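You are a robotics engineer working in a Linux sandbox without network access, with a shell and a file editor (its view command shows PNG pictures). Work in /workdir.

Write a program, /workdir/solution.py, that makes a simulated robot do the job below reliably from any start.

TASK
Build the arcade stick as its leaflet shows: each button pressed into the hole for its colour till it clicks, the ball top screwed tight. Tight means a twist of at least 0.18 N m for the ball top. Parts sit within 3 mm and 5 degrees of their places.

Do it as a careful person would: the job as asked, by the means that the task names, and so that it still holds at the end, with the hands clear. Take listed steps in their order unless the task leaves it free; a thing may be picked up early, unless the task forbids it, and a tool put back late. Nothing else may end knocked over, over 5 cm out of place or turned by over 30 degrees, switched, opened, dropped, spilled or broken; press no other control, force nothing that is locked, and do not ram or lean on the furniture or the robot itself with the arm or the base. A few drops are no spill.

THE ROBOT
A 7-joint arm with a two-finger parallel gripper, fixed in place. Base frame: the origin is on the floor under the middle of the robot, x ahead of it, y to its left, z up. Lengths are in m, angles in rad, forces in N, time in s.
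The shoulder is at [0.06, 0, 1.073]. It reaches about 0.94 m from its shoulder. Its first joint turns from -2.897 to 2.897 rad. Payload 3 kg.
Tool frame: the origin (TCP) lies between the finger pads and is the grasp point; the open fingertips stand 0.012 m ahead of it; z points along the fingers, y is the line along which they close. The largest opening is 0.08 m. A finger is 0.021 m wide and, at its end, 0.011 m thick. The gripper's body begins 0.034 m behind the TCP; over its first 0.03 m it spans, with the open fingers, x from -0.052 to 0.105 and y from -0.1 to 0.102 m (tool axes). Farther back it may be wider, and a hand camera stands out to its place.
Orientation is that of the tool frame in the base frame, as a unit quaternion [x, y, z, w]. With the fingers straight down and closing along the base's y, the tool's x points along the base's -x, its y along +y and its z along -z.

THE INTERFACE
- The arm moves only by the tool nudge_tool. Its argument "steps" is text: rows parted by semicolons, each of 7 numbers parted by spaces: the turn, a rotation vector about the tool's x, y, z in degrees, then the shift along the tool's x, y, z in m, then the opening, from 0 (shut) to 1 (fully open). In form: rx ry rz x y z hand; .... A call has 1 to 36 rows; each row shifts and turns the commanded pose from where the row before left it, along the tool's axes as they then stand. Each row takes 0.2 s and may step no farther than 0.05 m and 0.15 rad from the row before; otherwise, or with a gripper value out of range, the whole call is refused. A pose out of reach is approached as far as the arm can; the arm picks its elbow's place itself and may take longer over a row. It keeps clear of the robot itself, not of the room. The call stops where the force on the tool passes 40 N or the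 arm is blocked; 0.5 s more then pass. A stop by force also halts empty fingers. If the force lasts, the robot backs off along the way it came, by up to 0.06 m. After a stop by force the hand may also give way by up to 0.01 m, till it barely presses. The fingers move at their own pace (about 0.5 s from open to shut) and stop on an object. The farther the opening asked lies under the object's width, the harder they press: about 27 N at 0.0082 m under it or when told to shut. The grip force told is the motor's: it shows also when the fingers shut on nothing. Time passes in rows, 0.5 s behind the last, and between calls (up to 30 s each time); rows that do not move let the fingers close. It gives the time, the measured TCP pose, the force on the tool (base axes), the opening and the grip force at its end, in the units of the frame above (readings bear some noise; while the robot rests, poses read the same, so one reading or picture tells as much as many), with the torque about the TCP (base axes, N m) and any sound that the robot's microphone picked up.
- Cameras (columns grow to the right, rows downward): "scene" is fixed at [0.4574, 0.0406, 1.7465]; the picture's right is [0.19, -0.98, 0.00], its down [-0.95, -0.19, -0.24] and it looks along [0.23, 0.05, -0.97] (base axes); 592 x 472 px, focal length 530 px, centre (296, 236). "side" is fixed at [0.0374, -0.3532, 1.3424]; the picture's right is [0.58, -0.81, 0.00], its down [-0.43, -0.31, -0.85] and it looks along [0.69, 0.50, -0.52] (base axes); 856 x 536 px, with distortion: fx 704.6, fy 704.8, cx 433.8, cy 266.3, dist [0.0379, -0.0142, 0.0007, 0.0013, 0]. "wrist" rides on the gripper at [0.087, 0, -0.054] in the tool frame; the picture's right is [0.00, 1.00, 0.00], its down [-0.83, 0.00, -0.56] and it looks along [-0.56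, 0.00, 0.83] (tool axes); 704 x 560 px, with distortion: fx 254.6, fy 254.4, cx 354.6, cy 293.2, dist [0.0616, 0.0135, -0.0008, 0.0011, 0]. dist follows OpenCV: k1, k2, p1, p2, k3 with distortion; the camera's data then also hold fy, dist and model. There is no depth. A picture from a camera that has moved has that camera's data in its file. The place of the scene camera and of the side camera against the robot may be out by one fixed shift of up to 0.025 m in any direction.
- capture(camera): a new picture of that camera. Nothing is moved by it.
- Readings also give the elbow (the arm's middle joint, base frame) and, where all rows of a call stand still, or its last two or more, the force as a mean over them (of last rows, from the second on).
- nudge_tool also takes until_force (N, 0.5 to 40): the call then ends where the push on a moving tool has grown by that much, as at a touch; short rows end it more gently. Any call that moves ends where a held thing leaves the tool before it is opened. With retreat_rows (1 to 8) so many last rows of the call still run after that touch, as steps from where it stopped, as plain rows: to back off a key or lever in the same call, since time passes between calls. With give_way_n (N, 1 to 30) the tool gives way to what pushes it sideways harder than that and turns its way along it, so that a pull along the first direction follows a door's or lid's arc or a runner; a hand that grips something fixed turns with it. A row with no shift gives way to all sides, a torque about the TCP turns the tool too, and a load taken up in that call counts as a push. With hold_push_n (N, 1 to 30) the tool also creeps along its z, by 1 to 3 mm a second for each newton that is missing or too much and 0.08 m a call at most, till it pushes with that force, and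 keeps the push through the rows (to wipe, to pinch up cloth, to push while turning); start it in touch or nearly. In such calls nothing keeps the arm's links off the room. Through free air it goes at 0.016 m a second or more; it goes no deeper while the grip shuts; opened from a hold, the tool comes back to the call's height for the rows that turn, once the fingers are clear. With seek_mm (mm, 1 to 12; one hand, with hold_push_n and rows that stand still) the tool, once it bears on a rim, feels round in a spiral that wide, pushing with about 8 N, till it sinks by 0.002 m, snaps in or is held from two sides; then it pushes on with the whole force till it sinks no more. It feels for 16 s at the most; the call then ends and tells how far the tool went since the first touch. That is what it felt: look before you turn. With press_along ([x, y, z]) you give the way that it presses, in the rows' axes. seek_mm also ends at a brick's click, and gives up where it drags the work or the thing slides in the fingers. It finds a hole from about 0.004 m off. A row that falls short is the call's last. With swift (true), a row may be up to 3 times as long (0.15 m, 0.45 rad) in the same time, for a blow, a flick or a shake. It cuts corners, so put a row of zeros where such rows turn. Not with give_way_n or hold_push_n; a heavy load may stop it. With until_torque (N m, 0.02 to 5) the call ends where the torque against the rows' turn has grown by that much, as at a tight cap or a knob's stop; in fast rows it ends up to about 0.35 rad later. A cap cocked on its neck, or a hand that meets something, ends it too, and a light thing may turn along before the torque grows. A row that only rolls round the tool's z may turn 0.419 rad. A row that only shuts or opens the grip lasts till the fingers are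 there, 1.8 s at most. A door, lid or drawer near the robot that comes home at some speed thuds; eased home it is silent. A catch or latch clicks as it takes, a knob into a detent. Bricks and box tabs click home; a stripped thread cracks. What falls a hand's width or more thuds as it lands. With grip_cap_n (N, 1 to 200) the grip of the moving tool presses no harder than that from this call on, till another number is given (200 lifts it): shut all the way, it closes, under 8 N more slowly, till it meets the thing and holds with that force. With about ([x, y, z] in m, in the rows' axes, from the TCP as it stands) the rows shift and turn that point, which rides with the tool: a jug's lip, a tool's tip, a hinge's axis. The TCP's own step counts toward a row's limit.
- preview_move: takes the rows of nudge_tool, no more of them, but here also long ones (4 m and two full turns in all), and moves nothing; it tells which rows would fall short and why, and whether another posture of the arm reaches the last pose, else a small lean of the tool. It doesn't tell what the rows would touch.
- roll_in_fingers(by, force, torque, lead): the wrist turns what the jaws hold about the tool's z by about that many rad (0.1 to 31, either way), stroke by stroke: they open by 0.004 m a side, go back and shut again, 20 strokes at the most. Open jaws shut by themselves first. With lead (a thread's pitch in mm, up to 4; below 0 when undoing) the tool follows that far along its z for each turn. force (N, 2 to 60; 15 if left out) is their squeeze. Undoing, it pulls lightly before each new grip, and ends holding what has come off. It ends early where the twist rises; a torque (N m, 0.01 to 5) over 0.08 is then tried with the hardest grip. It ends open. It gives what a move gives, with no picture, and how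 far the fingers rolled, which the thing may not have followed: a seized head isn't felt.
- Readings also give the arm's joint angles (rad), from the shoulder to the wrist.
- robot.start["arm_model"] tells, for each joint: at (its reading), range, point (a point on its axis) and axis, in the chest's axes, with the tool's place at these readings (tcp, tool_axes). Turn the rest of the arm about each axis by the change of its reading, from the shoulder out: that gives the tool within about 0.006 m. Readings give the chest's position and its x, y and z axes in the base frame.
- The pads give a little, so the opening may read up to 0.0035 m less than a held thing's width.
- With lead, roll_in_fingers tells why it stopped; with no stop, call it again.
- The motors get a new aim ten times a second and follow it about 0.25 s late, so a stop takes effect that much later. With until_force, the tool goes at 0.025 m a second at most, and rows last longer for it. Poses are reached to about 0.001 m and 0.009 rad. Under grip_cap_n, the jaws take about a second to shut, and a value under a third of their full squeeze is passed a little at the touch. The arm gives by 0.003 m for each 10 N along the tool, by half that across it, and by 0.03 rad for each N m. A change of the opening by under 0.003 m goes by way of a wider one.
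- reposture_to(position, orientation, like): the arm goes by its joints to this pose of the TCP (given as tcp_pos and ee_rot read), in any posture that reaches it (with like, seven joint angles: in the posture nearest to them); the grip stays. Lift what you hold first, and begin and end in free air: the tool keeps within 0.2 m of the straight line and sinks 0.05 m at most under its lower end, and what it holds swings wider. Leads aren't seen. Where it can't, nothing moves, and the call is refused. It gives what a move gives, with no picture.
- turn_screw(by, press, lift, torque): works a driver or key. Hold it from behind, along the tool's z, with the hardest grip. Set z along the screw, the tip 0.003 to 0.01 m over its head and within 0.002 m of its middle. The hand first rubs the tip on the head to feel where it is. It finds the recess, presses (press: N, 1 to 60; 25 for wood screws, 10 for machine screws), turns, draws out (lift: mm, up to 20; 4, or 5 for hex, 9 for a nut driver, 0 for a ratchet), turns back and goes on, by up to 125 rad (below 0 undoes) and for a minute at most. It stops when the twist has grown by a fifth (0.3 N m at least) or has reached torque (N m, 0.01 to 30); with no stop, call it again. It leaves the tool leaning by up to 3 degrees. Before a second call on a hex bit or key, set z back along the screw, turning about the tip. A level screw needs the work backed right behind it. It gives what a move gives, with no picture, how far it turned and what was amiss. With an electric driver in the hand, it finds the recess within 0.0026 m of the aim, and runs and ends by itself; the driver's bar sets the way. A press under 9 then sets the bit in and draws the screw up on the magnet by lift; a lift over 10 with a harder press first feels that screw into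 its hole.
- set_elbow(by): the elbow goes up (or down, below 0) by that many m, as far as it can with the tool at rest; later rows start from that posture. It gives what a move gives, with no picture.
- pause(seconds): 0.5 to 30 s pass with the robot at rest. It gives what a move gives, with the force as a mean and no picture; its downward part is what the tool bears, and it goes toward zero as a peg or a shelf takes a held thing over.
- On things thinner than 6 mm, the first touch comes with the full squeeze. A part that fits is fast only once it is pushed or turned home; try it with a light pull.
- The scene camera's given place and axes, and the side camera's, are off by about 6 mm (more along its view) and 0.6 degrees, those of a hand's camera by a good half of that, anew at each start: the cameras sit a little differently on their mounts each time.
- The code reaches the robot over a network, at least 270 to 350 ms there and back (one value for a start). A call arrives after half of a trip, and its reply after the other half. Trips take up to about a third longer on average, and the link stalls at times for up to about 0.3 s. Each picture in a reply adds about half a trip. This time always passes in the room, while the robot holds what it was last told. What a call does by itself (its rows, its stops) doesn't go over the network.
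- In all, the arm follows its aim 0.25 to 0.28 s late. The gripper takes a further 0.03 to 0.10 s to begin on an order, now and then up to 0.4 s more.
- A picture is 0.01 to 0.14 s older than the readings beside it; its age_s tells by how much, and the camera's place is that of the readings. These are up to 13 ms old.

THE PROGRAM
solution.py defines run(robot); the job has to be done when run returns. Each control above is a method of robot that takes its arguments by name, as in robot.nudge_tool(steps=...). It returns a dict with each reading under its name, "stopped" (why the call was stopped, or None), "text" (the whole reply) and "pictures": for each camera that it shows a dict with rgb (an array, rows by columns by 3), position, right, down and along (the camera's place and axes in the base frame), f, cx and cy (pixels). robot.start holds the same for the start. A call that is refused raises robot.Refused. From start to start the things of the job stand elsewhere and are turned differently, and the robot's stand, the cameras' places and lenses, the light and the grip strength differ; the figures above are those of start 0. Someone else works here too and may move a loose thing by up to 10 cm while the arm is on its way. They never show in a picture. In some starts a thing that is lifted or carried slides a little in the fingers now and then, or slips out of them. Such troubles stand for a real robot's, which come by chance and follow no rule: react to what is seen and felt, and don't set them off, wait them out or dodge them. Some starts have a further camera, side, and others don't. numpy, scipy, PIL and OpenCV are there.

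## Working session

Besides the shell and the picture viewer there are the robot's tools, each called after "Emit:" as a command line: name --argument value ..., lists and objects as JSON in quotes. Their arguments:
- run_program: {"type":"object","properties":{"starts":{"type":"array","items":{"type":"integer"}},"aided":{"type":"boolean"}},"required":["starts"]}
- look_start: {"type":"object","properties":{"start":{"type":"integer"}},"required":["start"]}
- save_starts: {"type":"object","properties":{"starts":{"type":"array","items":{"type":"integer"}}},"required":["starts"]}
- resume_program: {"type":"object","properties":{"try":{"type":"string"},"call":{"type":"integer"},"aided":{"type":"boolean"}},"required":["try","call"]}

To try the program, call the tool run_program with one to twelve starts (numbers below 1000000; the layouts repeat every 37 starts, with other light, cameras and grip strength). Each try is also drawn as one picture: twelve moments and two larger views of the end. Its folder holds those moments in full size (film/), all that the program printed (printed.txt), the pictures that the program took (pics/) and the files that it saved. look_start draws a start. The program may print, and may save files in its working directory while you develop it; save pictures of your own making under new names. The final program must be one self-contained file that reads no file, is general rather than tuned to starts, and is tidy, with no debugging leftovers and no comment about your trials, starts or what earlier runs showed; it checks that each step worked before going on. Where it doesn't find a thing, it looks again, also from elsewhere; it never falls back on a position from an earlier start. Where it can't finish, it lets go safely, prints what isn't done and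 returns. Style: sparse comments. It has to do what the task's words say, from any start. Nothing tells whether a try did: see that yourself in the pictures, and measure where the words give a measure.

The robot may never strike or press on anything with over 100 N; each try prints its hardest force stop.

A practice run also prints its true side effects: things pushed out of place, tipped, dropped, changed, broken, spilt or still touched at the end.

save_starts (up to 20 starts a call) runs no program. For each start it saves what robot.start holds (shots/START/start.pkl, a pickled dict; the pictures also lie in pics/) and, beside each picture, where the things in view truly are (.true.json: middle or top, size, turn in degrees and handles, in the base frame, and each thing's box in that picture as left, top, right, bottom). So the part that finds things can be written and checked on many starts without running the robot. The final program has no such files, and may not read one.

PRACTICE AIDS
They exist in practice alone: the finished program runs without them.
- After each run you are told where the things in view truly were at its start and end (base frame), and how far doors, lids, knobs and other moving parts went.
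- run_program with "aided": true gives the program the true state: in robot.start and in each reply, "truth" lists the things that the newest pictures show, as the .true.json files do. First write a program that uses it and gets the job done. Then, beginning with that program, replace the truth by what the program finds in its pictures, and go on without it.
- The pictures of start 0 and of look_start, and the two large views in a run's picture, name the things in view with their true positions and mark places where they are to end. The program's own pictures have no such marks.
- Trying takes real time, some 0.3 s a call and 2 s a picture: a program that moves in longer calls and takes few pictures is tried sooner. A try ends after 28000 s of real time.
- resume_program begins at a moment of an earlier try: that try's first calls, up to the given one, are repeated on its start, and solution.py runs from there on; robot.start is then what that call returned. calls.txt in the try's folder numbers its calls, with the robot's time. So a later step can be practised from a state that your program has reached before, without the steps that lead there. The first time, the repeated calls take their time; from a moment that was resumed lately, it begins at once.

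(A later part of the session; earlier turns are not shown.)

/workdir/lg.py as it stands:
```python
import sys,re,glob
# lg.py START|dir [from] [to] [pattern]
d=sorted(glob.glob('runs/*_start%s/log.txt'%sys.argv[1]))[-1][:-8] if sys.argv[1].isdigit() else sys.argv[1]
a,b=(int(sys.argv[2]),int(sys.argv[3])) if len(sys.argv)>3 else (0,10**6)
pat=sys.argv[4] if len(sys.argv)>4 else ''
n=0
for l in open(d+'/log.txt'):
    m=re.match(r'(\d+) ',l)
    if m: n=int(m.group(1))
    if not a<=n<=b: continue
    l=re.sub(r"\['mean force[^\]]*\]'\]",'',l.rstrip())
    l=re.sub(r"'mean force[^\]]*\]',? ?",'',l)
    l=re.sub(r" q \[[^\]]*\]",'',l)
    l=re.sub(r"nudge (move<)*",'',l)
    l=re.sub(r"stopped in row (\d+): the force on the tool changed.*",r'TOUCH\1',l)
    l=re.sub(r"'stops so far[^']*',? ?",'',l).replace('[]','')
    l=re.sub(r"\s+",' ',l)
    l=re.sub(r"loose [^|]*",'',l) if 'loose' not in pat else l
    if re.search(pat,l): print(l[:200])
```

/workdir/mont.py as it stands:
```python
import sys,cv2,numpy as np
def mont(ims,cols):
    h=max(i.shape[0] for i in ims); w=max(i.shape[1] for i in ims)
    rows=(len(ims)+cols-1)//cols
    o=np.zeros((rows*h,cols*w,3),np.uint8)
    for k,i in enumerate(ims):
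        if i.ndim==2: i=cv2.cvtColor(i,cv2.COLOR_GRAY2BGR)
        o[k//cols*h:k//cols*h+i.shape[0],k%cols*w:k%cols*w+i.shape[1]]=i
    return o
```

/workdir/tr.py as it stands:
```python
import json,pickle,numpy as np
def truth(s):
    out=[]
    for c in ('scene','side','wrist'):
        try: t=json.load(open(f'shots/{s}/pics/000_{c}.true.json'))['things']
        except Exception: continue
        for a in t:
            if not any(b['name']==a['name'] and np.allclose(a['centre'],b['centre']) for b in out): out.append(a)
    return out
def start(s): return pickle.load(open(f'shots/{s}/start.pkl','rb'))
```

```bash
cd /workdir; sed -n 1,330p src/c_job.py
```

```text
class Failed(Exception):
    """The job cannot be finished."""


class Setback(Exception):
    """A step went wrong and is to be begun again."""


TIGHT = 0.26
CRUISE = 0.14
DESK_GAP = 4
WRIST_RADIUS = 0.056
WANTED_GAP = 8 * MM
SLOW = 2 * MM  # a row's step where something might be touched
YAWS = np.radians(np.arange(0, 360, 7.5))
PITCHES = np.radians(np.arange(-35, 55, 5))


def upright_pitch(axis):
    """The pitch at which an axis, given in the tool's frame, is most nearly upright."""
    return np.arctan2(axis[..., 0], -axis[..., 2])


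class Builder:
    def __init__(self, robot):
        self.robot, self.arm, self.scene = robot, Arm(robot), Scene()
        self.held = None  # a Part in the tool's frame
        self.held_width, self.ball_axis = 0.0, UP
        self.view = self.heap = None

    # Looking and moving

    def carried(self):
        if self.held is None:
            return None
        return Part(self.held.kind, self.arm.position + self.arm.axes @ self.held.centre, self.arm.axes @ self.held.axis)

    def look(self):
        return self.scene.prepare(self.arm.capture())

    def observe(self):
        view = self.look()
        view.case_seen = self.scene.update(view, self.carried())
        return view

    def polar(self, bearing, radius, height, spin=0.0, pitch=0.0):
        x, y = self.arm.shoulder[:2] + radius * about_z(bearing)[:2, 0]
        return np.array([x, y, self.scene.desk + height, bearing + spin, pitch])

    def hub(self):
        return self.polar(self.arm.bearing(self.scene.case), 0.42, 0.2)

    def gaps(self, poses, gap, but=None):
        points = poses[:, None, :3] + hand_points(gap) @ tool_axes(poses).transpose(0, 2, 1)
        return self.scene.gaps(points, but)

    def routes(self, goals, by_hub):
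        """Waypoints to each goal: up, across (turning at the hub if asked) and down."""
        here, cruise = np.tile(self.arm.pose, (len(goals), 1)), self.scene.desk + CRUISE
        up, over = (at_height(poses, np.maximum(poses[:, 2], cruise)) for poses in (here, goals))
        if not by_hub:
            return np.stack([here, up, over, goals], 1)
        hub = self.hub()
        turns = [np.c_[np.tile(hub[:3], (len(goals), 1)), poses[:, 3] - self.arm.bearing(poses) + hub[3], poses[:, 4]]
                 for poses in (here, goals)]
        return np.stack([here, up, *turns, over, goals], 1)

    def plan(self, goals, costs, gap, but=None):
        """The cheapest goal that the arm can get to without touching anything: its index and its route."""
        goals = self.arm.unwound(goals)
        gaps = self.gaps(goals, gap, but)
        costs = costs + (np.clip(1 - gaps / WANTED_GAP, 0, 1) ** 2).sum(1)
        costs = costs + 0.08 * np.abs(goals[:, 3] - self.arm.bearing(goals) + self.arm.joints[6])
        order = [i for i in np.argsort(costs) if gaps[i].min() > 0]
        for first in range(0, len(order), 60):
            batch, options = order[first:first + 60], []
            for by_hub in (False, True):
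                routes = self.routes(goals[batch], by_hub)
                counts = (3, 8, 16, 8, 4) if by_hub else (3, 24, 4)
                paths = np.concatenate([np.linspace(routes[:, k], routes[:, k + 1], n + 1, axis=1)[:, 1:]
                                        for k, n in enumerate(counts)], 1)
                able, balls, _ = self.arm.foresee(paths)
                room = np.min(self.scene.room_gaps(balls)[::3], (0, 3)) - WRIST_RADIUS
                able &= room.min(1) > min(8 * MM, room[:, 0].max())
                options += [(costs[batch[k]] + 0.15 * by_hub + np.clip(1 - room[k, -1] / 0.03, 0, 1) ** 2,
                             batch[k], routes[k], paths[k, 2:-3]) for k in np.flatnonzero(able)]
            for _, index, route, path in sorted(options, key=lambda option: option[0]):
                across = self.gaps(path, max(gap, self.arm.width)).min(1)
                if across.min() > min(across[0], across[-1], 6 * MM) - MM:
                    return index, route
        raise Setback("no free way")

    def move(self, *waypoints, **options):
        """Moves through free air."""
        stopped = self.arm.move(*waypoints, **options)
        self.check_hold()
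        if stopped:
            raise Setback(stopped)

    def feel(self, goal, step=SLOW, force=4.0):
        """Goes sideways, then slowly up or down to a pose, and tells whether something was touched on the way."""
        stopped = self.arm.move(at_height(goal, self.arm.position[2]), goal, step=step, until_force=force)
        self.check_hold()
        return bool(stopped)

    def check_hold(self):
        if self.held and self.arm.width < 0.5 * self.held_width:
            self.held = None
            raise Setback("the part slipped out of the fingers")

    def travel(self, goals, costs=0.0):
        _, route = self.plan(np.atleast_2d(goals), costs, self.arm.width)
        self.move(*route[1:])

    def is_over(self, goals):
        change = goals - self.arm.pose
        return (np.linalg.norm(change[..., :2], axis=-1) < 10 * MM) & (np.abs(wrap(change[..., 3:])).max(-1) < 0.04)

    def yaws(self):
        """The yaws to choose from, and a bonus for keeping the present one."""
        across = self.scene.walls[0][0]
        yaws = np.append(YAWS + np.arctan2(across[1], across[0]), self.arm.pose[3])
        bonus = np.append(np.zeros(len(YAWS)), -0.3)
        if self.held and self.held.kind == "ball":
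            spin = wrap(yaws - self.arm.bearing(to_world(self.scene.case, SHAFT)) - 2.6)
            return yaws[np.abs(spin) < 0.7], bonus[np.abs(spin) < 0.7]
        return yaws, bonus

    def untwist(self):
        if self.arm.is_twisted() and not self.held:
            self.travel(raised(self.hub(), 0.08))
            try:
                self.arm.untwist()
            except self.robot.Refused:
                pass

    # Surveying

    def find_case(self):
        scene, camera = self.scene, self.robot.start["pictures"]["scene"]
        middle = self.arm.bearing(camera["position"] + camera["along"] * (scene.desk - camera["position"][2])
                                  / camera["along"][2])
        for turn in np.radians([0, -30, 30, -65, 65]):
            self.swing_to(middle + turn)
            view = self.look()
            case, share, _ = scene.search_case(view, view.hand, (0, 1, 2, 3))
            if share > 0.6:
                scene.case, scene.desk = case, case[2] - CASE_HEIGHT
                return
        raise Failed("the case is nowhere to be seen")

    def swing_to(self, bearing):
        """Goes round the robot, high over the desk."""
        here = self.arm.pose
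        start, count = self.arm.bearing(here), int(abs(bearing - self.arm.bearing(here)) / 0.3) + 2
        self.move(*(self.polar(b, 0.36, 0.44, spin) for b, spin in
                    zip(np.linspace(start, bearing, count), np.linspace(here[3] - start, 0, count))))

    def calibrate(self):
        """Looks at the panel with the hand turned and pitched, which shows how the camera really sits."""
        scene, views, traced = self.scene, [], []
        shots = [(0, 0, 0.30), (0, 0, 0.20), (0, 30, 0.19), (90, 0, 0.17), (170, 0, 0.17), (170, -25, 0.19), (90, 15, 0.2)]
        for spin, pitch, height in shots * 4:
            pose = np.r_[scene.case[:2], scene.desk + height, self.arm.bearing(scene.case) + np.radians(spin),
                         np.radians(pitch)]
            pose[:2] -= 0.02 * tool_axes(pose)[:2, 0]
            self.move(pose)
            view = self.look()
            case, share, edges = scene.search_case(view, view.hand, (0, 1, 2, 3))
            if share < 0.6:
                continue
            if distance(case, scene.case) > 0.02 or abs(wrap(case[3] - scene.case[3])) > 0.04:
                views, traced = [], []
            scene.case = case
            scene.take_white(view)
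            views, traced = views[1 - len(shots):] + [view], traced[1 - len(shots):] + [edges]
            if len(views) == len(shots) and scene.calibrate(views, traced):
                return
        raise Failed("the camera could not be calibrated on the case")

    def survey(self):
        """Maps the desk from high up, then looks it over from nearer."""
        scene, views = self.scene, []
        bearing = self.arm.bearing(scene.case)
        self.move(at_height(self.arm.pose, scene.desk + 0.3))
        for turn in np.radians([-25, 0, 25]):
            self.swing_to(bearing + turn)
            views.append(self.look())
        self.move(np.r_[scene.case[:2], scene.desk + 0.32, bearing, 0])
        views.append(self.look())
        for view in views:
            scene.locate_case(view)
            scene.locate_stand(view)
            scene.gather(view)
        if not scene.map_desk(self.arm.shoulder):
            raise Failed("the desk could not be made out")
        for view in views:
            scene.update(view)
        self.heap = np.median([part.centre for part in scene.loose if part.kind in COLOURS] or [scene.case[:3]], 0)
        for _ in self.tour(0.15, 0.0, 0.33, over_case=False):
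            pass

    def tour(self, spread, spin, extent, over_case=True):
        """Looks over the desk round the parts, and yields after each picture."""
        scene = self.scene
        points = scene.grid.points[::4, ::4].reshape(-1, 3)
        reach, away = (np.linalg.norm(points[:, :2] - place[:2], axis=1) for place in (self.arm.shoulder, self.heap))
        covered = np.min([scene.grid.read(image, points) for image in (scene.to_mat, scene.to_sheet, -scene.off_desk)], 0)
        beside_case = box_distance(to_local(scene.case, points), CASE_HALF) > 0
        unseen = points[(covered > 0.015) & (reach < 0.9) & (away < extent) & (beside_case | over_case)]
        while len(unseen):
            near = np.linalg.norm(unseen[:, None] - unseen, axis=2) < spread
            best = np.argmax(near.sum(1) / (0.2 + np.linalg.norm(unseen - self.heap, axis=1)))
            target, unseen = unseen[near[best]].mean(0), unseen[~near[best]]
            view = near[best].sum() > 15 and self.view_from_above(target, spread + 0.07, spin)
            if view:
                scene.gather(view)
                scene.map_desk(self.arm.shoulder)
                yield view

    def find(self, kind):
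        """The loose parts of a kind that have been seen from two sides, the nearest first."""
        tours = chain(self.tour(0.13, 0.0, 0.45), self.tour(0.12, np.pi, 0.45), self.tour(0.15, np.pi / 2, 0.8))
        tried = []
        while True:
            parts = sorted((part for part in self.scene.loose if part.kind == kind),
                           key=lambda part: distance(part.centre, self.arm.position))
            if any(part.confirmed for part in parts):
                return [part for part in parts if part.confirmed]
            for part in parts:
                tries = sum(distance(part.centre, place) < 0.06 for place in tried)
                if tries < 3:
                    tried.append(part.centre)
                    self.view_from_above(part.centre, 0.2, (0, np.pi / 2, np.pi)[tries])
                    break
            else:
                if next(tours, None) is None:
                    raise Failed(f"no {kind} part can be found")

    def view_from_above(self, target, height, spin):
        offsets = np.r_[[[0, 0]], 0.06 * circle(6), 0.12 * circle(8)]
        choices = lattice(np.arange(len(offsets)), np.radians([-60, 0, 60, 120, 180]), np.radians([0, 30]))
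        shift = offsets[choices[:, 0].astype(int)]
        goals = np.c_[target[:2] + shift, np.full(len(shift), self.scene.desk + height),
                      self.arm.bearing(target) + choices[:, 1], choices[:, 2]]
        try:
            self.travel(goals, 10 * np.linalg.norm(shift, axis=1) + 0.4 * np.abs(choices[:, 1] - spin)
                        + np.abs(choices[:, 2] - spin / 6))
        except Setback:
            return None
        return self.observe()

    def look_at_case(self):
        for height in (0.24, 0.36):
            view = self.view_from_above(self.scene.case[:3], height, 0.0)
            if view and view.case_seen:
                return view
        return None

    # Picking and placing

    def grasps(self, part):
        """Tool poses that grip a part, their costs, and the part's axis as each takes it."""
        shape, (yaws, bonus) = part.shape, self.yaws()
        if not part.stands:
            square = np.arctan2(part.axis[1], part.axis[0]) + np.array([0, np.pi])
            any_way = part.kind == "ball" or part.axis[2] < -0.9
            yaws, bonus = np.r_[square, yaws if any_way else []], np.r_[0, 0, bonus if any_way else []]
        ends = [1, -1] if part.kind == "sleeve" and not part.stands else [1]
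        which, pitch, end = lattice(np.arange(len(yaws)), PITCHES, ends).T
        which, axes = which.astype(int), end[:, None] * part.axis
        poses = np.c_[np.tile(part.centre, (len(pitch), 1)), yaws[which], pitch]
        costs = bonus[which] - 0.3 * self.is_over(poses)
        if part.stands:
            poses[:, 2] += shape.grip_height - shape.height / 2
        else:
            poses[:, :3] += axes * 6.5 * MM * (part.kind != "ball")
        fingertips = (12 * np.cos(pitch) + 10.5 * np.abs(np.sin(pitch))) * MM
        poses[:, 2] = np.maximum(poses[:, 2], self.scene.floor_under(part.centre) + fingertips + 2.5 * MM)
        if part.stands:
            return poses, costs + 1.2 * np.abs(pitch), axes
        held = np.einsum("ni,nij->nj", axes, tool_axes(poses))
        righted = np.c_[poses[:, :4], np.clip(upright_pitch(held), PITCHES[1], PITCHES[-2])]
        lean = np.arccos(np.clip((tool_axes(righted)[:, 2] * held).sum(1), -1, 1))
        return poses, costs + 0.3 * np.abs(pitch) + 3 * lean, axes

    def plan_grasp(self, parts):
        """The first of the parts that can be got at, its axis as it is taken, the opening and the route."""
        for slack, part in product((11 * MM, 7 * MM), parts):
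            goals, costs, axes = self.grasps(part)
            gap = 2 * part.shape.radius + slack
            try:
                index, route = self.plan(goals, costs, gap, part)
            except Setback:
                continue
            return part, axes[index], gap, route
        raise Setback("the part is out of reach")

    def close_in(self, kind):
        """Brings the open fingers round a part, looking again at each stage."""
        arm, scene, stage, case_checked = self.arm, self.scene, 0, False
        for _ in range(12):
            parts = self.find(kind)
            if kind == "ball":
                self.orient_ball(parts[0], stage)
            part, axis, arm.gap, route = self.plan_grasp(parts)
            goal = route[-1]
            if scene.case_in_doubt and stage and not case_checked:
                stage, case_checked = 0, self.look_at_case()
                continue
            if not self.is_over(goal) or stage == 0:
                self.move(*route[1:-1])
                stage = 1
            elif stage == 1 or distance(arm.position, goal) > 4 * MM:
                if self.feel(raised(goal, 0.03)):
                    raise Setback("something is in the way")
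                stage = 2
            elif self.feel(goal, 1.5 * MM):
                raise Setback("the fingers met something")
            else:
                return part, axis
            self.view = self.observe()
        raise Setback("the part does not stay in place")

    def pick(self, kind):
        """Lifts a part, and tells whether it stood upright."""
        arm, scene = self.arm, self.scene
        self.untwist()
```

```bash
cd /workdir; sed -n 330,580p src/c_job.py
```

```text
        self.untwist()
        part, axis = self.close_in(kind)
        if part.centre[2] < scene.floor_under(part.centre) + 3 * MM:
            self.feel(raised(arm.pose, -5 * MM), 0.4 * MM, 2.0)
        gap, part.blur = arm.gap, 4 * MM
        arm.grip(0.0)
        if abs(arm.width - 2 * part.shape.radius + 1.2 * MM) > 2.2 * MM:
            arm.grip(gap)
            raise Setback("the fingers missed the part")
        scene.loose.remove(part)
        self.look()
        self.held = Part(kind, (part.centre - arm.position) @ arm.axes * [1, 0, 1], axis @ arm.axes)
        self.held_width = arm.width
        self.move(at_height(arm.pose, scene.desk + CRUISE))
        return part.stands

    def orient_ball(self, ball, stage):
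        axis = ball_axis(self.view, ball) if stage else None
        if axis is not None:
            self.ball_axis = axis
        ball.axis = self.ball_axis

    def pick_upright(self, kind, straight=False):
        """Picks a part up; one that lies is first stood up, and one that needs it is taken again from straight above."""
        for _ in range(8):
            stood = self.pick(kind)
            if stood and (not straight or abs(upright_pitch(self.held.axis)) < 0.03):
                return
            spot = self.set_down()
            if kind == "ball" and not stood:
                self.inspect_ball(spot)
        raise Setback("the part cannot be stood up")

    def let_go(self, gap):
        self.held = None
        self.arm.grip(gap)

    def holding_at(self, centres, yaws, pitch):
        """Tool poses that bring the held part's centre to these places."""
        poses = np.c_[np.broadcast_to(centres, (len(yaws), 3)), yaws, np.broadcast_to(pitch, len(yaws))]
        poses[:, :3] -= tool_axes(poses) @ self.held.centre
        return poses

    def free_spots(self):
        """Places on the desk with room all round, and their costs."""
        scene = self.scene
        spots = scene.grid.points[::4, ::4].reshape(-1, 3)
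        reach = np.linalg.norm(spots[:, :2] - self.arm.shoulder[:2], axis=1)
        room = np.minimum(np.delete(scene.gaps(spots[:, None]), DESK_GAP, 1).min(1), -scene.grid.read(scene.off_desk, spots))
        costs = 12 * np.clip(0.13 - room, 0, 1) + 6 * np.clip(np.abs(reach - 0.48) - 0.1, 0, 1)
        costs += 0.2 * np.linalg.norm(spots[:, :2] - self.arm.position[:2], axis=1)
        best = np.argsort(costs)[:12]
        return spots[best], costs[best]

    def set_down(self):
        """Puts the held part on a free piece of desk, as upright as the hand allows."""
        arm, scene, part = self.arm, self.scene, self.held
        gap, wanted = self.held_width + 8 * MM, upright_pitch(self.held.axis)
        pitches = np.append(PITCHES, np.clip(wanted, PITCHES[0], PITCHES[-1]))
        for stage in range(6):
            spots, costs = self.free_spots()
            spot, yaw, pitch = lattice(np.arange(len(spots)), np.append(YAWS[::2], arm.pose[3]), pitches).T
            spot = spot.astype(int)
            goals = self.holding_at(spots[spot], yaw, pitch)
            goals[:, 2] -= ((part.points - part.centre) @ tool_axes(goals)[:, 2].T).min(0)
            costs = costs[spot] + 3 * np.abs(pitch - wanted) + 0.5 * (np.linalg.norm(goals[:, :2] - arm.position[:2], axis=1) > 0.005)
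            _, route = self.plan(goals, costs, gap)
            if stage and self.is_over(route[-1]):
                break
            self.move(*route[1:-1])
            self.observe()
        if not self.feel(raised(route[-1], 6 * MM)):
            self.feel(raised(route[-1], -2 * MM), 0.6 * MM, 2.0)
        placed = self.carried()
        placed.confirmed, placed.sight = True, UP
        scene.loose.append(placed)
        self.let_go(gap)
        self.move(raised(arm.pose, 0.03), step=0.01)
        if part.kind == "ball":
            self.ball_axis = placed.axis
        self.view = self.observe()
        return placed

    def inspect_ball(self, spot):
        """Looks at the ball from low down on all sides, to learn where its hole is."""
        first = np.arctan2(self.ball_axis[1], self.ball_axis[0])
        self.ball_axis = UP
        for yaw in first + np.radians([0, 60, 120, 180, 240, 300]):
            ball = self.find("ball")[0]
            pitches = np.radians([-30, -25, -20, -10, 0])
            goals = np.c_[np.tile(ball.centre + 8 * MM * UP, (len(pitches), 1)), 0 * pitches + yaw, pitches]
            try:
                _, route = self.plan(goals, 4 * pitches, 0.08, ball)
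            except Setback:
                continue
            self.arm.gap = 0.08
            self.move(*route[1:-1])
            self.feel(route[-1])
            axis = ball_axis(self.look(), ball)
            if axis is not None:
                self.ball_axis = axis
                return

    def line_up(self, local, entry, heights):
        """Brings the held part over a place of the case, its underside just over the entry height. Gives the
        pose at which the underside would be level with the panel, and the least of the heights that is free."""
        arm, scene, stage = self.arm, self.scene, 0
        for _ in range(10):
            yaws, bonus = self.yaws()
            which, height = lattice(np.arange(len(yaws)), heights).T
            which = which.astype(int)
            centres = to_world(scene.case, local) + (height[:, None] + self.held.shape.height / 2) * UP
            index, route = self.plan(self.holding_at(centres, yaws[which], upright_pitch(self.held.axis)),
                                     bonus[which] + 150 * (height - min(heights)), self.held_width + 6 * MM)
            level = raised(route[-1], -height[index])
            if not self.is_over(level) or stage == 0:
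                self.move(*route[1:-1])
                stage = 1
            elif stage == 1 or distance(arm.position, level) > 3 * MM:
                if self.feel(raised(level, entry + 9 * MM)):
                    raise Setback("something is in the way")
                stage = 2
            else:
                return level, height[index]
            if not self.observe().case_seen:
                if stage == 1:
                    self.look_at_case()
                stage = 0
        raise Setback("the case cannot be made out")

    def seek(self):
        """Feels for the way in with the held part, and pushes it lightly down."""
        self.arm.nudge([[0] * 6] * 2, hold_push_n=3, seek_mm=5, press_along=(-UP @ self.arm.axes).tolist())
        self.check_hold()

    def insert(self, local, entry, lip, heights):
        """Lowers the held part past the lip on which it could catch, and lets it go."""
        arm = self.arm
        for _ in range(3):
            level, lowest = self.line_up(local, entry, heights)
            if self.feel(raised(level, lowest), MM, 2.5):
                self.seek()
            if arm.position[2] - level[2] < max(lip - 3 * MM, lowest + 1.5 * MM):
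                self.let_go(self.held_width + 6 * MM)
                self.move(raised(arm.pose, 0.02), step=0.01)
                return
            self.move(raised(level, entry + 9 * MM), step=0.005)
        raise Setback("the part does not go in")

    def press_home(self, hole):
        """Presses a button with the shut fingers till it clicks."""
        arm, scene = self.arm, self.scene
        top = to_world(scene.case, HOLES[hole]) + (SHAPES["teal"].height - BUTTON_DEPTH + 12 * MM) * UP
        yaws, bonus = self.yaws()
        _, route = self.plan(np.c_[np.tile(top + 4 * MM * UP, (len(yaws), 1)), yaws, 0 * yaws], bonus, 0.0)
        goal, arm.gap = raised(route[-1], -4 * MM), 0.0
        self.move(*([] if self.is_over(goal) else route[1:-1]), raised(goal, 0.02))
        for force in (4, 10, 18, 26):
            if "snap" in arm.heard:
                break
            self.feel(raised(goal, -0.01), MM, force)
            self.move(raised(arm.pose, 5 * MM))
        self.move(raised(goal, 0.02))
        if "snap" not in arm.heard:
            raise Failed("a button does not click")

    def fit_button(self, hole):
        kind = BUTTON_PLAN[hole]
        self.pick_upright(kind)
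        self.arm.heard = ""
        self.insert(HOLES[hole], 0.0, 0.0, np.array([-11, -9, -7, -5, -3.5]) * MM)
        self.press_home(hole)
        self.scene.placed[hole] = kind, HOLES[hole] + (SHAPES[kind].height / 2 - BUTTON_DEPTH) * UP

    def fit_on_shaft(self, kind, lip, heights):
        self.pick_upright(kind)
        self.insert(SHAFT, SHAFT_HEIGHT, lip, np.array(heights) * MM)
        self.scene.placed[kind] = kind, SHAFT + SHAPES[kind].height / 2 * UP
        self.move(raised(self.arm.pose, 0.03))
        self.look()

    def start_thread(self):
        """Sets the ball on the shaft and turns it till a light pull shows that the thread has taken."""
        arm = self.arm
        for _ in range(2):
            level, _ = self.line_up(SHAFT, SHAFT_HEIGHT, [SHAFT_HEIGHT - 10 * MM])
            if not self.feel(raised(level, SHAFT_HEIGHT - 9 * MM), 0.6 * MM, 2.0):
                raise Setback("the ball does not meet the shaft")
            self.seek()
            self.look()
            if arm.position[2] - level[2] < SHAFT_HEIGHT - 2.5 * MM:
                turns = np.linspace(0, -3.0, 16)[1:]
                arm.follow(self.holding_at(self.carried().centre, arm.pose[3] + turns, arm.pose[4]), hold_push_n=4)
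                self.check_hold()
                top = arm.position[2]
                if self.feel(raised(arm.pose, 5 * MM), 0.5 * MM, 3.0):
                    self.move(at_height(arm.pose, top))
                    return True
            self.move(raised(arm.pose, 0.015), step=0.005)
        return False

    def fit_ball(self):
        arm = self.arm
        self.pick_upright("ball", straight=True)
        if not self.start_thread():
            self.inspect_ball(self.set_down())
            raise Setback("the thread does not take")
        self.held = None
        for _ in range(5):
            reply = self.robot.roll_in_fingers(by=20, force=20, torque=TIGHT, lead=1.0)
            arm.read(reply)
            if "twist" in reply["text"]:
                break
        self.scene.placed["ball"] = "ball", SHAFT + (28 * MM + SHAPES["ball"].height / 2) * UP
        arm.grip(0.05)
        self.move(raised(arm.pose, 0.06), step=0.01)

    def attempt(self, step, *arguments):
        for _ in range(6):
            try:
                return step(*arguments)
            except Setback as setback:
                reason = setback
                self.recover(setback)
        raise Failed(str(reason))

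    def recover(self, setback):
        self.arm.move(at_height(self.arm.pose, max(self.arm.position[2], self.scene.desk + CRUISE)))
        if not self.observe().case_seen:
            self.look_at_case()
        if self.held:
            self.set_down()


def run(robot):
    builder = Builder(robot)
    builder.find_case()
    builder.calibrate()
    builder.survey()
    for hole in range(9):
        builder.attempt(builder.fit_button, hole)
    builder.attempt(builder.fit_on_shaft, "sleeve", 25 * MM, [4])
    builder.attempt(builder.fit_on_shaft, "washer", 28 * MM, [8, 10, 12, 15, 18])
    builder.attempt(builder.fit_ball)
    builder.look_at_case()
```

Emit:
run_program --starts '[91,10,28]' --aided true

```text
start 91: the program ran to its end; ended at 1345 s after 357 calls; force stops 0; side effects: none; picture: runs/021_start91/film.png
truly, at the start (base frame, m): arcade stick case middle [0.52, 0.284, 0.786], turned -180.0 degrees; shaft sleeve middle [0.641, 0.49, 0.754], turned 22.0 degrees; dust washer middle [0.544, 0.507, 0.763], turned -98.0 degrees; arcade button middle [0.326, 0.435, 0.753], turned 62.0 degrees; arcade button middle [0.465, 0.458, 0.753], turned 149.0 degrees; arcade button middle [0.374, 0.707, 0.753], turned 41.0 degrees; arcade button middle [0.296, 0.584, 0.753], turned -21.0 degrees; arcade button middle [0.512, 0.686, 0.753], turned 171.0 degrees; arcade button middle [0.385, 0.562, 0.753], turned 105.0 degrees; arcade button middle [0.392, 0.462, 0.753], turned 27.0 degrees; arcade button middle [0.436, 0.639, 0.753], turned -2.0 degrees; small start button middle [0.632, 0.654, 0.753], turned 145.0 degrees; ball top middle [0.439, 0.701, 0.756], turned 126.0 degrees; memory stick middle [0.448, 0.069, 0.769],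 turned -90.0 degrees; memory stick middle [0.448, 0.019, 0.769], turned -90.0 degrees; thumb nut middle [0.325, 0.07, 0.762], turned -90.0 degrees
truly, at the end (base frame, m): arcade stick case middle [0.52, 0.284, 0.786], turned -180.0 degrees; shaft sleeve middle [0.604, 0.292, 0.808], turned 23.0 degrees; dust washer middle [0.604, 0.292, 0.795], turned -99.0 degrees; arcade button middle [0.518, 0.278, 0.789], turned 63.0 degrees; arcade button middle [0.484, 0.263, 0.789], turned 104.0 degrees; arcade button middle [0.524, 0.317, 0.789], turned 3.0 degrees; arcade button middle [0.491, 0.302, 0.789], turned -21.0 degrees; arcade button middle [0.448, 0.263, 0.789], turned 95.0 degrees; arcade button middle [0.412, 0.269, 0.789], turned 74.0 degrees; arcade button middle [0.455, 0.302, 0.789], turned 24.0 degrees; arcade button middle [0.419, 0.308, 0.789], turned -7.0 degrees; small start button middle [0.552, 0.218, 0.789], turned 145.0 degrees; ball top middle [0.605, 0.292, 0.838], turned 158.0 degrees; glue stick middle [0.675, 0.115, 0.788], turned -90.0 degrees; memory stick middle [0.448, 0.069, 0.769], turned -90.0 degrees; peg stand middle [0.545, 0.512, 0.753], turned -98.0 degrees
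again@33: the part is out of reach
calls 357 pics 111 simt 1344.7 cpu 278

start 10: the program ran to its end; ended at 767 s after 219 calls; force stops 0; side effects: none; picture: runs/021_start10/film.png
truly, at the start (base frame, m): arcade stick case middle [0.48, 0.249, 0.786], turned -94.0 degrees; shaft sleeve middle [0.74, 0.489, 0.754], turned -125.0 degrees; dust washer middle [0.662, 0.512, 0.763], turned -95.0 degrees; arcade button middle [0.532, 0.499, 0.753], turned 177.0 degrees; arcade button middle [0.461, 0.492, 0.753], turned 128.0 degrees; arcade button middle [0.58, 0.557, 0.753], turned 19.0 degrees; arcade button middle [0.482, 0.559, 0.753], turned 15.0 degrees; arcade button middle [0.548, 0.635, 0.753], turned -45.0 degrees; arcade button middle [0.744, 0.359, 0.753], turned 0.0 degrees; arcade button middle [0.385, 0.51, 0.753], turned 40.0 degrees; arcade button middle [0.749, 0.549, 0.753], turned -170.0 degrees; small start button middle [0.68, 0.223, 0.753], turned 87.0 degrees; ball top middle [0.56, 0.584, 0.757], turned -119.0 degrees
truly, at the end (base frame, m): arcade stick case middle [0.48, 0.249, 0.786], turned -94.0 degrees; shaft sleeve middle [0.74, 0.489, 0.754], turned -125.0 degrees; dust washer middle [0.662, 0.512, 0.763], turned -95.0 degrees; arcade button middle [0.486, 0.246, 0.789], turned 166.0 degrees; arcade button middle [0.498, 0.212, 0.789], turned 172.0 degrees; arcade button middle [0.496, 0.176, 0.789], turned -12.0 degrees; arcade button middle [0.46, 0.222, 0.789], turned 17.0 degrees; arcade button middle [0.448, 0.256, 0.789], turned -1.0 degrees; arcade button middle [0.487, 0.141, 0.789], turned 37.0 degrees; arcade button middle [0.457, 0.186, 0.789], turned 40.0 degrees; arcade button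 middle [0.749, 0.549, 0.753], turned -170.0 degrees; small start button middle [0.548, 0.277, 0.789], turned 88.0 degrees; ball top middle [0.56, 0.584, 0.757], turned -119.0 degrees; thumb nut middle [0.425, 0.02, 0.762], turned -90.0 degrees; memory stick middle [0.548, 0.019, 0.769], turned -90.0 degrees; thumb nut middle [0.425, -0.016, 0.762], turned -90.0 degrees
again@207: the part is out of reach
again@209: the part is out of reach
again@211: the part is out of reach
again@213: the part is out of reach
again@215: the part is out of reach
again@217: the part is out of reach
Traceback (most recent call last):
  File "solution.py", line 1583, in run
    try: _run(spy)
         ~~~~^^^^^
  File "solution.py", line 1506, in run
    builder.attempt(builder.fit_button, hole)
    ~~~~~~~~~~~~~~~^^^^^^^^^^^^^^^^^^^^^^^^^^
  File "solution.py", line 1490, in attempt
    raise Failed(str(reason))
<run_path>.Failed: the part is out of reach

calls 219 pics 65 simt 766.3 cpu 173

start 28: the program ran to its end; ended at 733 s after 214 calls; force stops 0; side effects: none; picture: runs/021_start28/film.png
truly, at the start (base frame, m): arcade stick case middle [0.204, -0.419, 0.786], turned -114.0 degrees; shaft sleeve middle [0.476, -0.617, 0.754], turned 55.0 degrees; dust washer middle [0.469, -0.552, 0.763], turned -176.0 degrees; arcade button middle [0.531, -0.455, 0.753], turned -101.0 degrees; arcade button middle [0.457, -0.297, 0.753], turned -51.0 degrees; arcade button middle [0.628, -0.596, 0.753], turned -47.0 degrees; arcade button middle [0.637, -0.293, 0.753], turned -174.0 degrees; arcade button middle [0.634, -0.408, 0.753], turned 175.0 degrees; arcade button middle [0.471, -0.362, 0.753], turned -145.0 degrees; arcade button middle [0.388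, -0.362, 0.753], turned -157.0 degrees; arcade button middle [0.652, -0.493, 0.753], turned -118.0 degrees; small start button middle [0.534, -0.308, 0.753], turned 176.0 degrees; ball top middle [0.449, -0.446, 0.756], turned 17.0 degrees
truly, at the end (base frame, m): arcade stick case middle [0.204, -0.419, 0.786], turned -114.0 degrees; shaft sleeve middle [0.476, -0.617, 0.754], turned 55.0 degrees; dust washer middle [0.469, -0.552, 0.763], turned -176.0 degrees; arcade button middle [0.16, -0.47, 0.789], turned -101.0 degrees; arcade button middle [0.208, -0.46, 0.789], turned -103.0 degrees; arcade button middle [0.176, -0.401, 0.789], turned -44.0 degrees; arcade button middle [0.175, -0.437, 0.789], turned -145.0 degrees; arcade button middle [0.193, -0.492, 0.789], turned 77.0 degrees; arcade button middle [0.173, -0.523, 0.789], turned -152.0 degrees; arcade button middle [0.209, -0.423, 0.789], turned -157.0 degrees; arcade button middle [0.652, -0.493, 0.753], turned -118.0 degrees; small start button middle [0.277, -0.417, 0.789], turned 176.0 degrees; ball top middle [0.449, -0.446, 0.756], turned 17.0 degrees; memory stick middle [0.019, -0.448, 0.769], turned -180.0 degrees; memory stick middle [-0.031, -0.448, 0.769], turned -180.0 degrees; thumb nut middle [0.02, -0.325, 0.762], turned 180.0 degrees
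again@202: the part is out of reach
again@204: the part is out of reach
again@206: the part is out of reach
again@208: the part is out of reach
again@210: the part is out of reach
again@212: the part is out of reach
Traceback (most recent call last):
  File "solution.py", line 1583, in run
    try: _run(spy)
         ~~~~^^^^^
  File "solution.py", line 1506, in run
    builder.attempt(builder.fit_button, hole)
    ~~~~~~~~~~~~~~~^^^^^^^^^^^^^^^^^^^^^^^^^^
  File "solution.py", line 1490, in attempt
    raise Failed(str(reason))
<run_path>.Failed: the part is out of reach

calls 214 pics 64 simt 732.5 cpu 170
```

```bash
cd /workdir; python lg.py 10 200 210; python lg.py 28 195 204; python lg.py 91 20 40; python d8.py 10 28 2>&1 | tail -3; cat d8.py
```

```text
200 LOOK #58 ['line_up', 'insert'] cpu167 held teal err[0.7 1.1 1.3] tilt0
 in hand [ 0.4 -0.2 14.3] believed [-0.8 -0. 13.1]
 case True [480.5 248.9 794.5] [ 0.5 -0.1] 
 plan [456.9 185.1 817.1] spin 23 pitch -0 legs 4 gaps [99 88 99 99 63 99 1 8 88 99]
201 feel<insert t737 rows 17 [457.2 185.1 817.3] F [-0.8, 1.7, -0.1] Mz 0.03 w31.5 
202 let_go<insert<fit_button t739 rows 2 [457.2 185.1 817.3] F [0.6, 0.8, -0.3] Mz 0.01 w37.4 
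203 insert t741 rows 5 [456.9 184.2 838.1] F [-0.2, 1.2, 0.4] Mz 0.01 w37.4 
 plan [457.5 185.7 818.5] spin 23 pitch 0 legs 4 gaps [99 89 99 99 64 99 5 10 88 99]
204 press_home t742 rows 3 [457.5 185.9 833.6] F [-0.5, 0.5, -0.7] Mz 0.01 w0.0 
205 feel<press_home t748 rows 33 [457.3 185.4 813.9] F [-1.0, 0.0, -0.1] Mz -0.02 w0.0 ['heard: snap', "TOUCH24
206 press_home t749 rows 3 [457.5 185.4 819.6] F [0.1, 0.4, -0.4] Mz -0.04 w0.0 
207 press_home t751 rows 3 [457. 186.3 833.9] F [0.3, -0.1, 1.0] Mz 0.01 w0.0 
 NO PLAN [ 0.7 0.5 0.8 -1.5 -0.6] [127.1 484.9 424. -21. 3.6 27.4 272.2 169.1 264.8 16.2]
 NO PLAN [ 0.7 0.5 0.8 -1.5 -0.6] [127.1 485.4 424. -21. 3.6 27.4 272.2 169.1 264.8 17.3]
!!!! SETBACK the part is out of reach
208 recover<recover t753 rows 4 [456.9 186.3 880.9] F [-0.5, 0.1, 0.2] Mz 0.0 w0.0 
209 LOOK #59 ['recover', 'recover'] cpu168
 case True [480.4 248.9 794.5] [ 0.4 -0.1] 
 NO PLAN [ 0.7 0.5 0.8 -1.5 -0.6] [127.1 484.9 424. -21. 3.6 27.4 272.3 169.2 264.8 16.2]
 NO PLAN [ 0.7 0.5 0.8 -1.5 -0.6] [127.1 485.4 424. -21. 3.6 27.4 272.3 169.2 264.8 17.3]
!!!! SETBACK the part is out of reach
210 recover<recover t755 rows 3 [457.1 187. 880.7] F [0.4, 1.5, 0.5] Mz 0.0 w0.0 
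195 LOOK #57 ['line_up', 'insert'] cpu158 held teal err[ 0.4 -0.8 -0.1] tilt0
 in hand [ 0.1 0.9 13.7] believed [ 0.1 -0. 13.8]
 case True [ 204.4 -419.4 793.8] [ 0.4 -0.4] 
 plan [ 160.8 -470.5 817.1] spin 101 pitch -0 legs 4 gaps [99 83 91 99 63 99 2 9 80 99]
196 feel<insert t699 rows 16 [ 160.6 -469.5 816.8] F [0.4, -0.4, -0.4] Mz -0.02 w31.5 
197 let_go<insert<fit_button t700 rows 2 [ 160.6 -469.5 816.8] F [0.2, 0.0, 0.2] Mz 0.05 w37.2 
198 insert t702 rows 5 [ 160.8 -469.6 836.7] F [-0.2, -0.1, 0.6] Mz 0.0 w37.2 
 plan [ 160.7 -470.6 817.8] spin 101 pitch 0 legs 4 gaps [99 84 91 99 64 99 4 10 80 99]
199 press_home t704 rows 3 [ 160.1 -470.7 833.1] F [0.1, -0.2, -0.1] Mz 0.0 w0.4 
200 feel<press_home t710 rows 33 [ 161. -470.4 814.2] F [0.9, 0.2, 0.8] Mz 0.0 w0.4 ['heard: snap', "TOUCH24
201 press_home t711 rows 3 [ 160.9 -470.1 818.9] F [0.2, -0.1, -0.2] Mz -0.04 w0.4 
202 press_home t713 rows 3 [ 160.9 -471.2 832.7] F [-0.6, 0.5, -0.3] Mz -0.03 w0.4 
 NO PLAN [ 0.7 -0.5 0.8 1. -0.6] [-50.4 530.9 543.7 185. 3.6 110. 279.3 238.2 344.8 55.4]
 NO PLAN [ 0.7 -0.5 0.8 1. -0.6] [-50.4 530.9 543.7 185.6 3.6 110. 279.3 238.2 344.8 56.2]
!!!! SETBACK the part is out of reach
203 recover<recover t714 rows 4 [ 160.9 -470.3 881.1] F [-0.2, 0.3, 1.0] Mz 0.0 w0.4 
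204 LOOK #58 ['recover', 'recover'] cpu160
 case True [ 204.5 -419.2 793.8] [ 0.5 -0.2] 
 NO PLAN [ 0.7 -0.5 0.8 1. -0.6] [-50.4 530.9 543.7 185. 3.6 110. 279.2 238.2 344.7 55.4]
 NO PLAN [ 0.7 -0.5 0.8 1. -0.6] [-50.4 530.9 543.7 185.6 3.6 110. 279.2 238.2 344.7 56.2]
!!!! SETBACK the part is out of reach
20 swing_to t50 rows 9 [ 367. 189.3 1179.8] F [0.5, -0.2, 0.2] Mz 0.01 w80.1 
21 LOOK #9 ['survey'] cpu10
22 swing_to t54 rows 9 [ 256.3 299.5 1178.7] F [-0.2, 0.1, -0.1] Mz -0.01 w80.1 
23 LOOK #10 ['survey'] cpu10
24 survey t57 rows 12 [ 522.6 286.3 1060.9] F [-0.4, 0.2, 0.5] Mz 0.03 w80.1 
25 LOOK #11 ['survey'] cpu10
 plan [398.5 570.8 960.5] spin 0 pitch 0 legs 4 gaps [86 99 99 99 99 99 99 99 99 99]
26 travel t91 rows 14 [395.2 571. 959.5] F [0.2, 0.0, -0.4] Mz 0.0 w80.1 
27 LOOK #12 ['view_from_above', 'tour'] cpu40
 case DOUBT [519.7 283.5 794.1] [-0.3 -0.5] | near yellow [384.8 561.7 753.5] err[-0.2 -0.3 0.5] tilt0
 plan [586.6 529.2 960.5] spin 0 pitch 0 legs 4 gaps [99 99 99 99 99 99 99 99 99 99]
28 travel t101 rows 10 [587.8 525.5 962.4] F [0.3, 1.0, -0.7] Mz 0.02 w80.1 
29 LOOK #13 ['view_from_above', 'tour'] cpu47
 case True [519.1 283.5 794.1] [-0.9 -0.5] 
 plan [344.1 354.9 960.5] spin -0 pitch 0 legs 4 gaps [99 99 99 99 99 99 99 99 99 99]
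30 travel t110 rows 13 [346.1 355. 961.1] F [-1.0, 0.2, 0.3] Mz -0.02 w80.1 
31 LOOK #14 ['view_from_above', 'tour'] cpu52
 case True [519.2 283.2 794.1] [-0.8 -0.8] 
 plan [517.3 648.7 960.5] spin 0 pitch 0 legs 4 gaps [ 3 99 99 99 99 99 99 99 99 99]
32 travel t119 rows 15 [515. 650.5 957.9] F [-0.2, 0.3, -0.1] Mz 0.01 w80.1 
33 LOOK #15 ['view_from_above', 'tour'] cpu57
 case DOUBT [519.2 283.2 794.1] [-0.8 -0.8] 
 NO PLAN [ 0.6 0.7 0.8 -0. -0.6] [ 66.9 548.7 492.9 54.6 13.5 76.2 999. 253.4 339.2 53.9]
 NO PLAN [ 0.6 0.7 0.8 -0. -0.6] [ 66.9 548.8 492.9 53.7 13.5 76.7 999. 253.4 339.2 53.3]
!!!! SETBACK the part is out of reach
34 recover<recover t128 rows 3 [514.3 650.8 959.1] F [-0.1, 0.2, -0.3] Mz 0.03 w80.1 
35 LOOK #16 ['recover', 'recover'] cpu64
 case DOUBT [519.2 283.2 794.1] [-0.8 -0.8] 
 plan [519.2 283.2 980.5] spin 0 pitch 0 legs 4 gaps [99 99 99 99 99 99 99 99 99 99]
36 travel t136 rows 16 [519.9 284.9 983.1] F [1.1, -0.3, 0.5] Mz -0.01 w80.1 
37 LOOK #17 ['view_from_above', 'look_at_case'] cpu67
 case True [519.5 283.2 794.1] [-0.5 -0.8] 
 plan [630.7 652.8 767. ] spin 176 pitch 35 legs 4 gaps [ 7 99 99 10 9 11 99 99 99 22]
38 close_in t147 rows 34 [629.3 651.9 879.3] F [-0.1, 0.2, 0.6] Mz 0.02 w38.5 
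39 LOOK #18 ['close_in', 'pick'] cpu70
 case False [519.5 283.2 794.1] [-0.5 -0.8] | near start [631.8 653.5 753.5] err[-0.2 -0.5 0.5] tilt0
 plan [631.8 653.5 767. ] spin 176 pitch 35 legs 4 gaps [ 6 99 99 10 9 11 99 99 99 22]
40 feel<close_in t158 rows 36 [633. 656.1 817.6] F [0.5, -0.4, 0.2] Mz -0.01 w38.5 
from rp import *
ims=[]
for s in sys.argv[1:]:
    m=pickle.load(open(rdir(s)+'/map.pkl','rb'))
    im=np.zeros((*m['to_mat'].shape,3),np.uint8); im[m['off_desk']<0]=(90,130,170)
    im[m['to_mat']<0]=(200,100,220); im[m['to_tall']<0]=(0,0,255); im[m['to_sheet']<0]=(255,255,255)
    ims.append(np.ascontiguousarray(im[::-1,::-1]))
cv2.imwrite('v/a.png',mont(ims,min(len(ims),4)))
```

View /workdir/v/a.png

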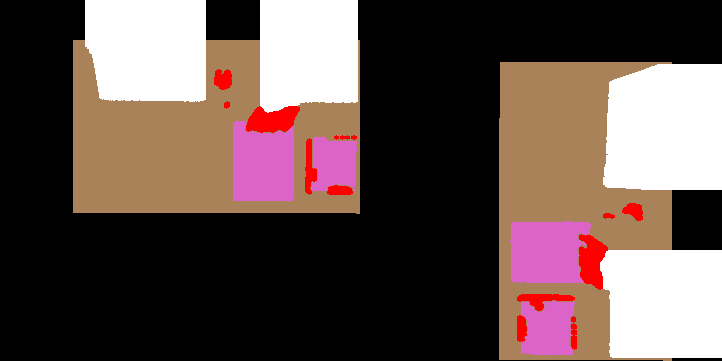

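```bash
cd /workdir; cat rp.py; cat d10.py; python lg.py 28 0 60 'LOOK|plan|NO' | head -40
```

```text
"""replay helper: rp.load(start or dir) -> shots; rp.view(shot) -> (scene, view)"""
import sys,glob,pickle,os
from mont import *
ns={}
for p in ('a_see','b_arm'): exec(compile(open(f'/workdir/src/{p}.py').read(),p,'exec'),ns)
globals().update({k:v for k,v in ns.items() if not k.startswith('__')})
np.set_printoptions(suppress=True,precision=1,linewidth=200)
def rdir(s): return os.path.dirname(sorted(glob.glob(f'/workdir/runs/*_start{s}/shots.pkl'))[-1]) if str(s).isdigit() else s
def load(s):
    S=pickle.load(open(rdir(s)+'/shots.pkl','rb'))
    for c in S: c['dir']=rdir(s); c['who']=c['who'] or ['exp']
    return S
def rgb(c): return cv2.imdecode(c['pic']['rgb'],1)
def view(c,state=None,mp=True):
    sc=Scene()
    for k,v in (state or c['state']).items(): setattr(sc,k,v)
    if '013_start41' in c['dir'] and sc.case is not None: sc.case=sc.case+[0,0,.0014,0]; sc.desk=sc.case[2]-CASE_HEIGHT
    if mp and os.path.exists(c['dir']+'/map.pkl') and c['who'][0] not in ('find_case','calibrate','survey'):
        m=pickle.load(open(c['dir']+'/map.pkl','rb'))
        for k in ('to_mat','to_tall','to_sheet','past_sheet_edge','off_desk','walls'): setattr(sc,k,m.get(k,-m['to_sheet']))
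        sc.grid=Grid(m['corner']+.72,sc.desk,.72,4*MM)
    pic=dict(c['pic']); pic['rgb']=rgb(c)
    return sc,sc.prepare(View(pic,c['p'],c['R'],c['w']))
def held(c):
    if not c['held']: return None
    k,ce,ax=c['held']; return Part(k,c['p']+c['R']@ce,c['R']@ax)
def draw(im,v,pts,col=(0,255,0),s=1,off=(0,0)):
    h=cv2.convexHull(np.round(((v.project(pts)+.5-off)*s-.5)*8).astype(np.int32)); cv2.polylines(im,[h],True,col,1,cv2.LINE_AA,3)
if __name__=='__main__':
    S=load(sys.argv[1]); idx=[int(i) for i in sys.argv[2].split(',')]
    x0,y0,x1,y1=map(int,sys.argv[3].split(',')) if len(sys.argv)>3 else (0,0,704,560)
    cols=int(sys.argv[4]) if len(sys.argv)>4 else 3
    W=min(1400//cols,900); ims=[]
    for i in idx:
        im=cv2.resize(rgb(S[i])[y0:y1,x0:x1,::-1],None,fx=W/(x1-x0),fy=W/(x1-x0),interpolation=cv2.INTER_CUBIC)
        cv2.putText(im,'#%d %s'%(i,S[i]['who'][0]),(5,20),0,.6,(0,0,255),2); ims.append(im)
    cv2.imwrite('v/a.png',mont(ims,cols))
from rp import *
from tr import start
def remap(s,upto=99):
    S=load(s); sc=None
    for c in [c for c in S if c['who'][0]=='survey' or c['who'][1:]==['tour']][:upto]:
        s2,v=view(c,mp=False)
        if sc is None: sc=s2
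        sc.locate_case(v); sc.locate_stand(v); sc.gather(v)
    sc.map_desk(np.array([.06,0,1.073])); return sc
if __name__=='__main__':
    ims=[]
    for s in sys.argv[1:]:
        sc=remap(s); wood,_,_,_,seen=sc.votes
        ims+=[np.dstack([np.clip(wood/np.maximum(seen,1),0,1)*255,(wood>.6)*160,(sc.off_desk<0)*120]).astype(np.uint8)[::-1,::-1]]
        print(s,sc.walls[1]*1000)
    S=load(sys.argv[1]); c=S[10]; sc,v=view(c); im=rgb(c)[...,::-1].copy(); im[v.wood]//=2; ims.append(cv2.resize(im,(361,361)))
    cv2.imwrite('v/a.png',mont([np.ascontiguousarray(i) for i in ims],4))
2 LOOK #0 ['find_case'] cpu1
4 LOOK #1 ['calibrate'] cpu2
6 LOOK #2 ['calibrate'] cpu3
8 LOOK #3 ['calibrate'] cpu4
10 LOOK #4 ['calibrate'] cpu5
12 LOOK #5 ['calibrate'] cpu7
14 LOOK #6 ['calibrate'] cpu8
16 LOOK #7 ['calibrate'] cpu9
19 LOOK #8 ['survey'] cpu10
21 LOOK #9 ['survey'] cpu10
23 LOOK #10 ['survey'] cpu11
25 LOOK #11 ['survey'] cpu11
 plan [ 542.5 -407. 960.2] spin 0 pitch 0 legs 4 gaps [51 99 99 99 99 99 99 99 99 99]
27 LOOK #12 ['view_from_above', 'tour'] cpu39
 plan [ 412.3 -547.9 960.2] spin 0 pitch 0 legs 4 gaps [99 99 99 99 99 99 99 99 99 99]
29 LOOK #13 ['view_from_above', 'tour'] cpu47
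 plan [ 546.5 -618.2 960.2] spin 3 pitch 0 legs 4 gaps [40 99 99 85 99 99 99 99 99 99]
31 LOOK #14 ['view_from_above', 'tour'] cpu56
 plan [ 371.8 -323.8 960.2] spin 0 pitch 0 legs 4 gaps [99 99 99 99 99 99 99 99 99 99]
33 LOOK #15 ['view_from_above', 'tour'] cpu61
 plan [ 534.4 -308.8 766.7] spin -13 pitch 0 legs 4 gaps [54 99 99 99 13 22 99 88 99 99]
35 LOOK #16 ['close_in', 'pick'] cpu67
 plan [ 534.4 -308.8 766.7] spin -13 pitch 0 legs 4 gaps [54 99 99 99 13 22 99 88 99 99]
38 LOOK #17 ['close_in', 'pick'] cpu70
 plan [ 533.9 -307.6 766.7] spin -13 pitch 0 legs 4 gaps [54 99 99 99 13 22 99 87 99 99]
41 LOOK #18 ['pick', 'pick_upright'] cpu73
 plan [ 277.5 -416.9 811.1] spin 17 pitch 0 legs 4 gaps [99 99 99 99 57 76 99 3 27 99]
44 LOOK #19 ['line_up', 'insert'] cpu74 held start err[-0.9 0.5 -0.1] tilt0
 plan [ 277.4 -417. 811.1] spin 17 pitch 0 legs 4 gaps [99 99 99 99 57 75 99 3 27 99]
46 LOOK #20 ['line_up', 'insert'] cpu77 held start err[-0.5 0.4 0.1] tilt0
 plan [ 277.5 -416.9 811.1] spin 17 pitch 0 legs 4 gaps [99 99 99 99 57 75 99 3 27 99]
 plan [ 277.6 -417.1 817.8] spin 17 pitch -0 legs 4 gaps [99 99 99 99 64 82 99 10 34 99]
 plan [ 387.5 -362. 766.7] spin 25 pitch 0 legs 4 gaps [99 99 99 99 13 27 33 13 46 71]
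56 LOOK #21 ['close_in', 'pick'] cpu80
 plan [ 387.5 -362. 766.7] spin 25 pitch 0 legs 4 gaps [99 99 99 99 13 27 34 13 46 71]
59 LOOK #22 ['close_in', 'pick'] cpu82
 plan [ 387.5 -361.5 766.7] spin 25 pitch 0 legs 4 gaps [99 99 99 99 13 27 33 13 46 71]
```

```bash
cd /workdir; python rp.py 10 10,12,13,14,15 0,0,704,560 3; cp v/a.png v/b.png; python rp.py 28 10,12,13,14 0,0,704,560 2
```

```text
(no output)
```

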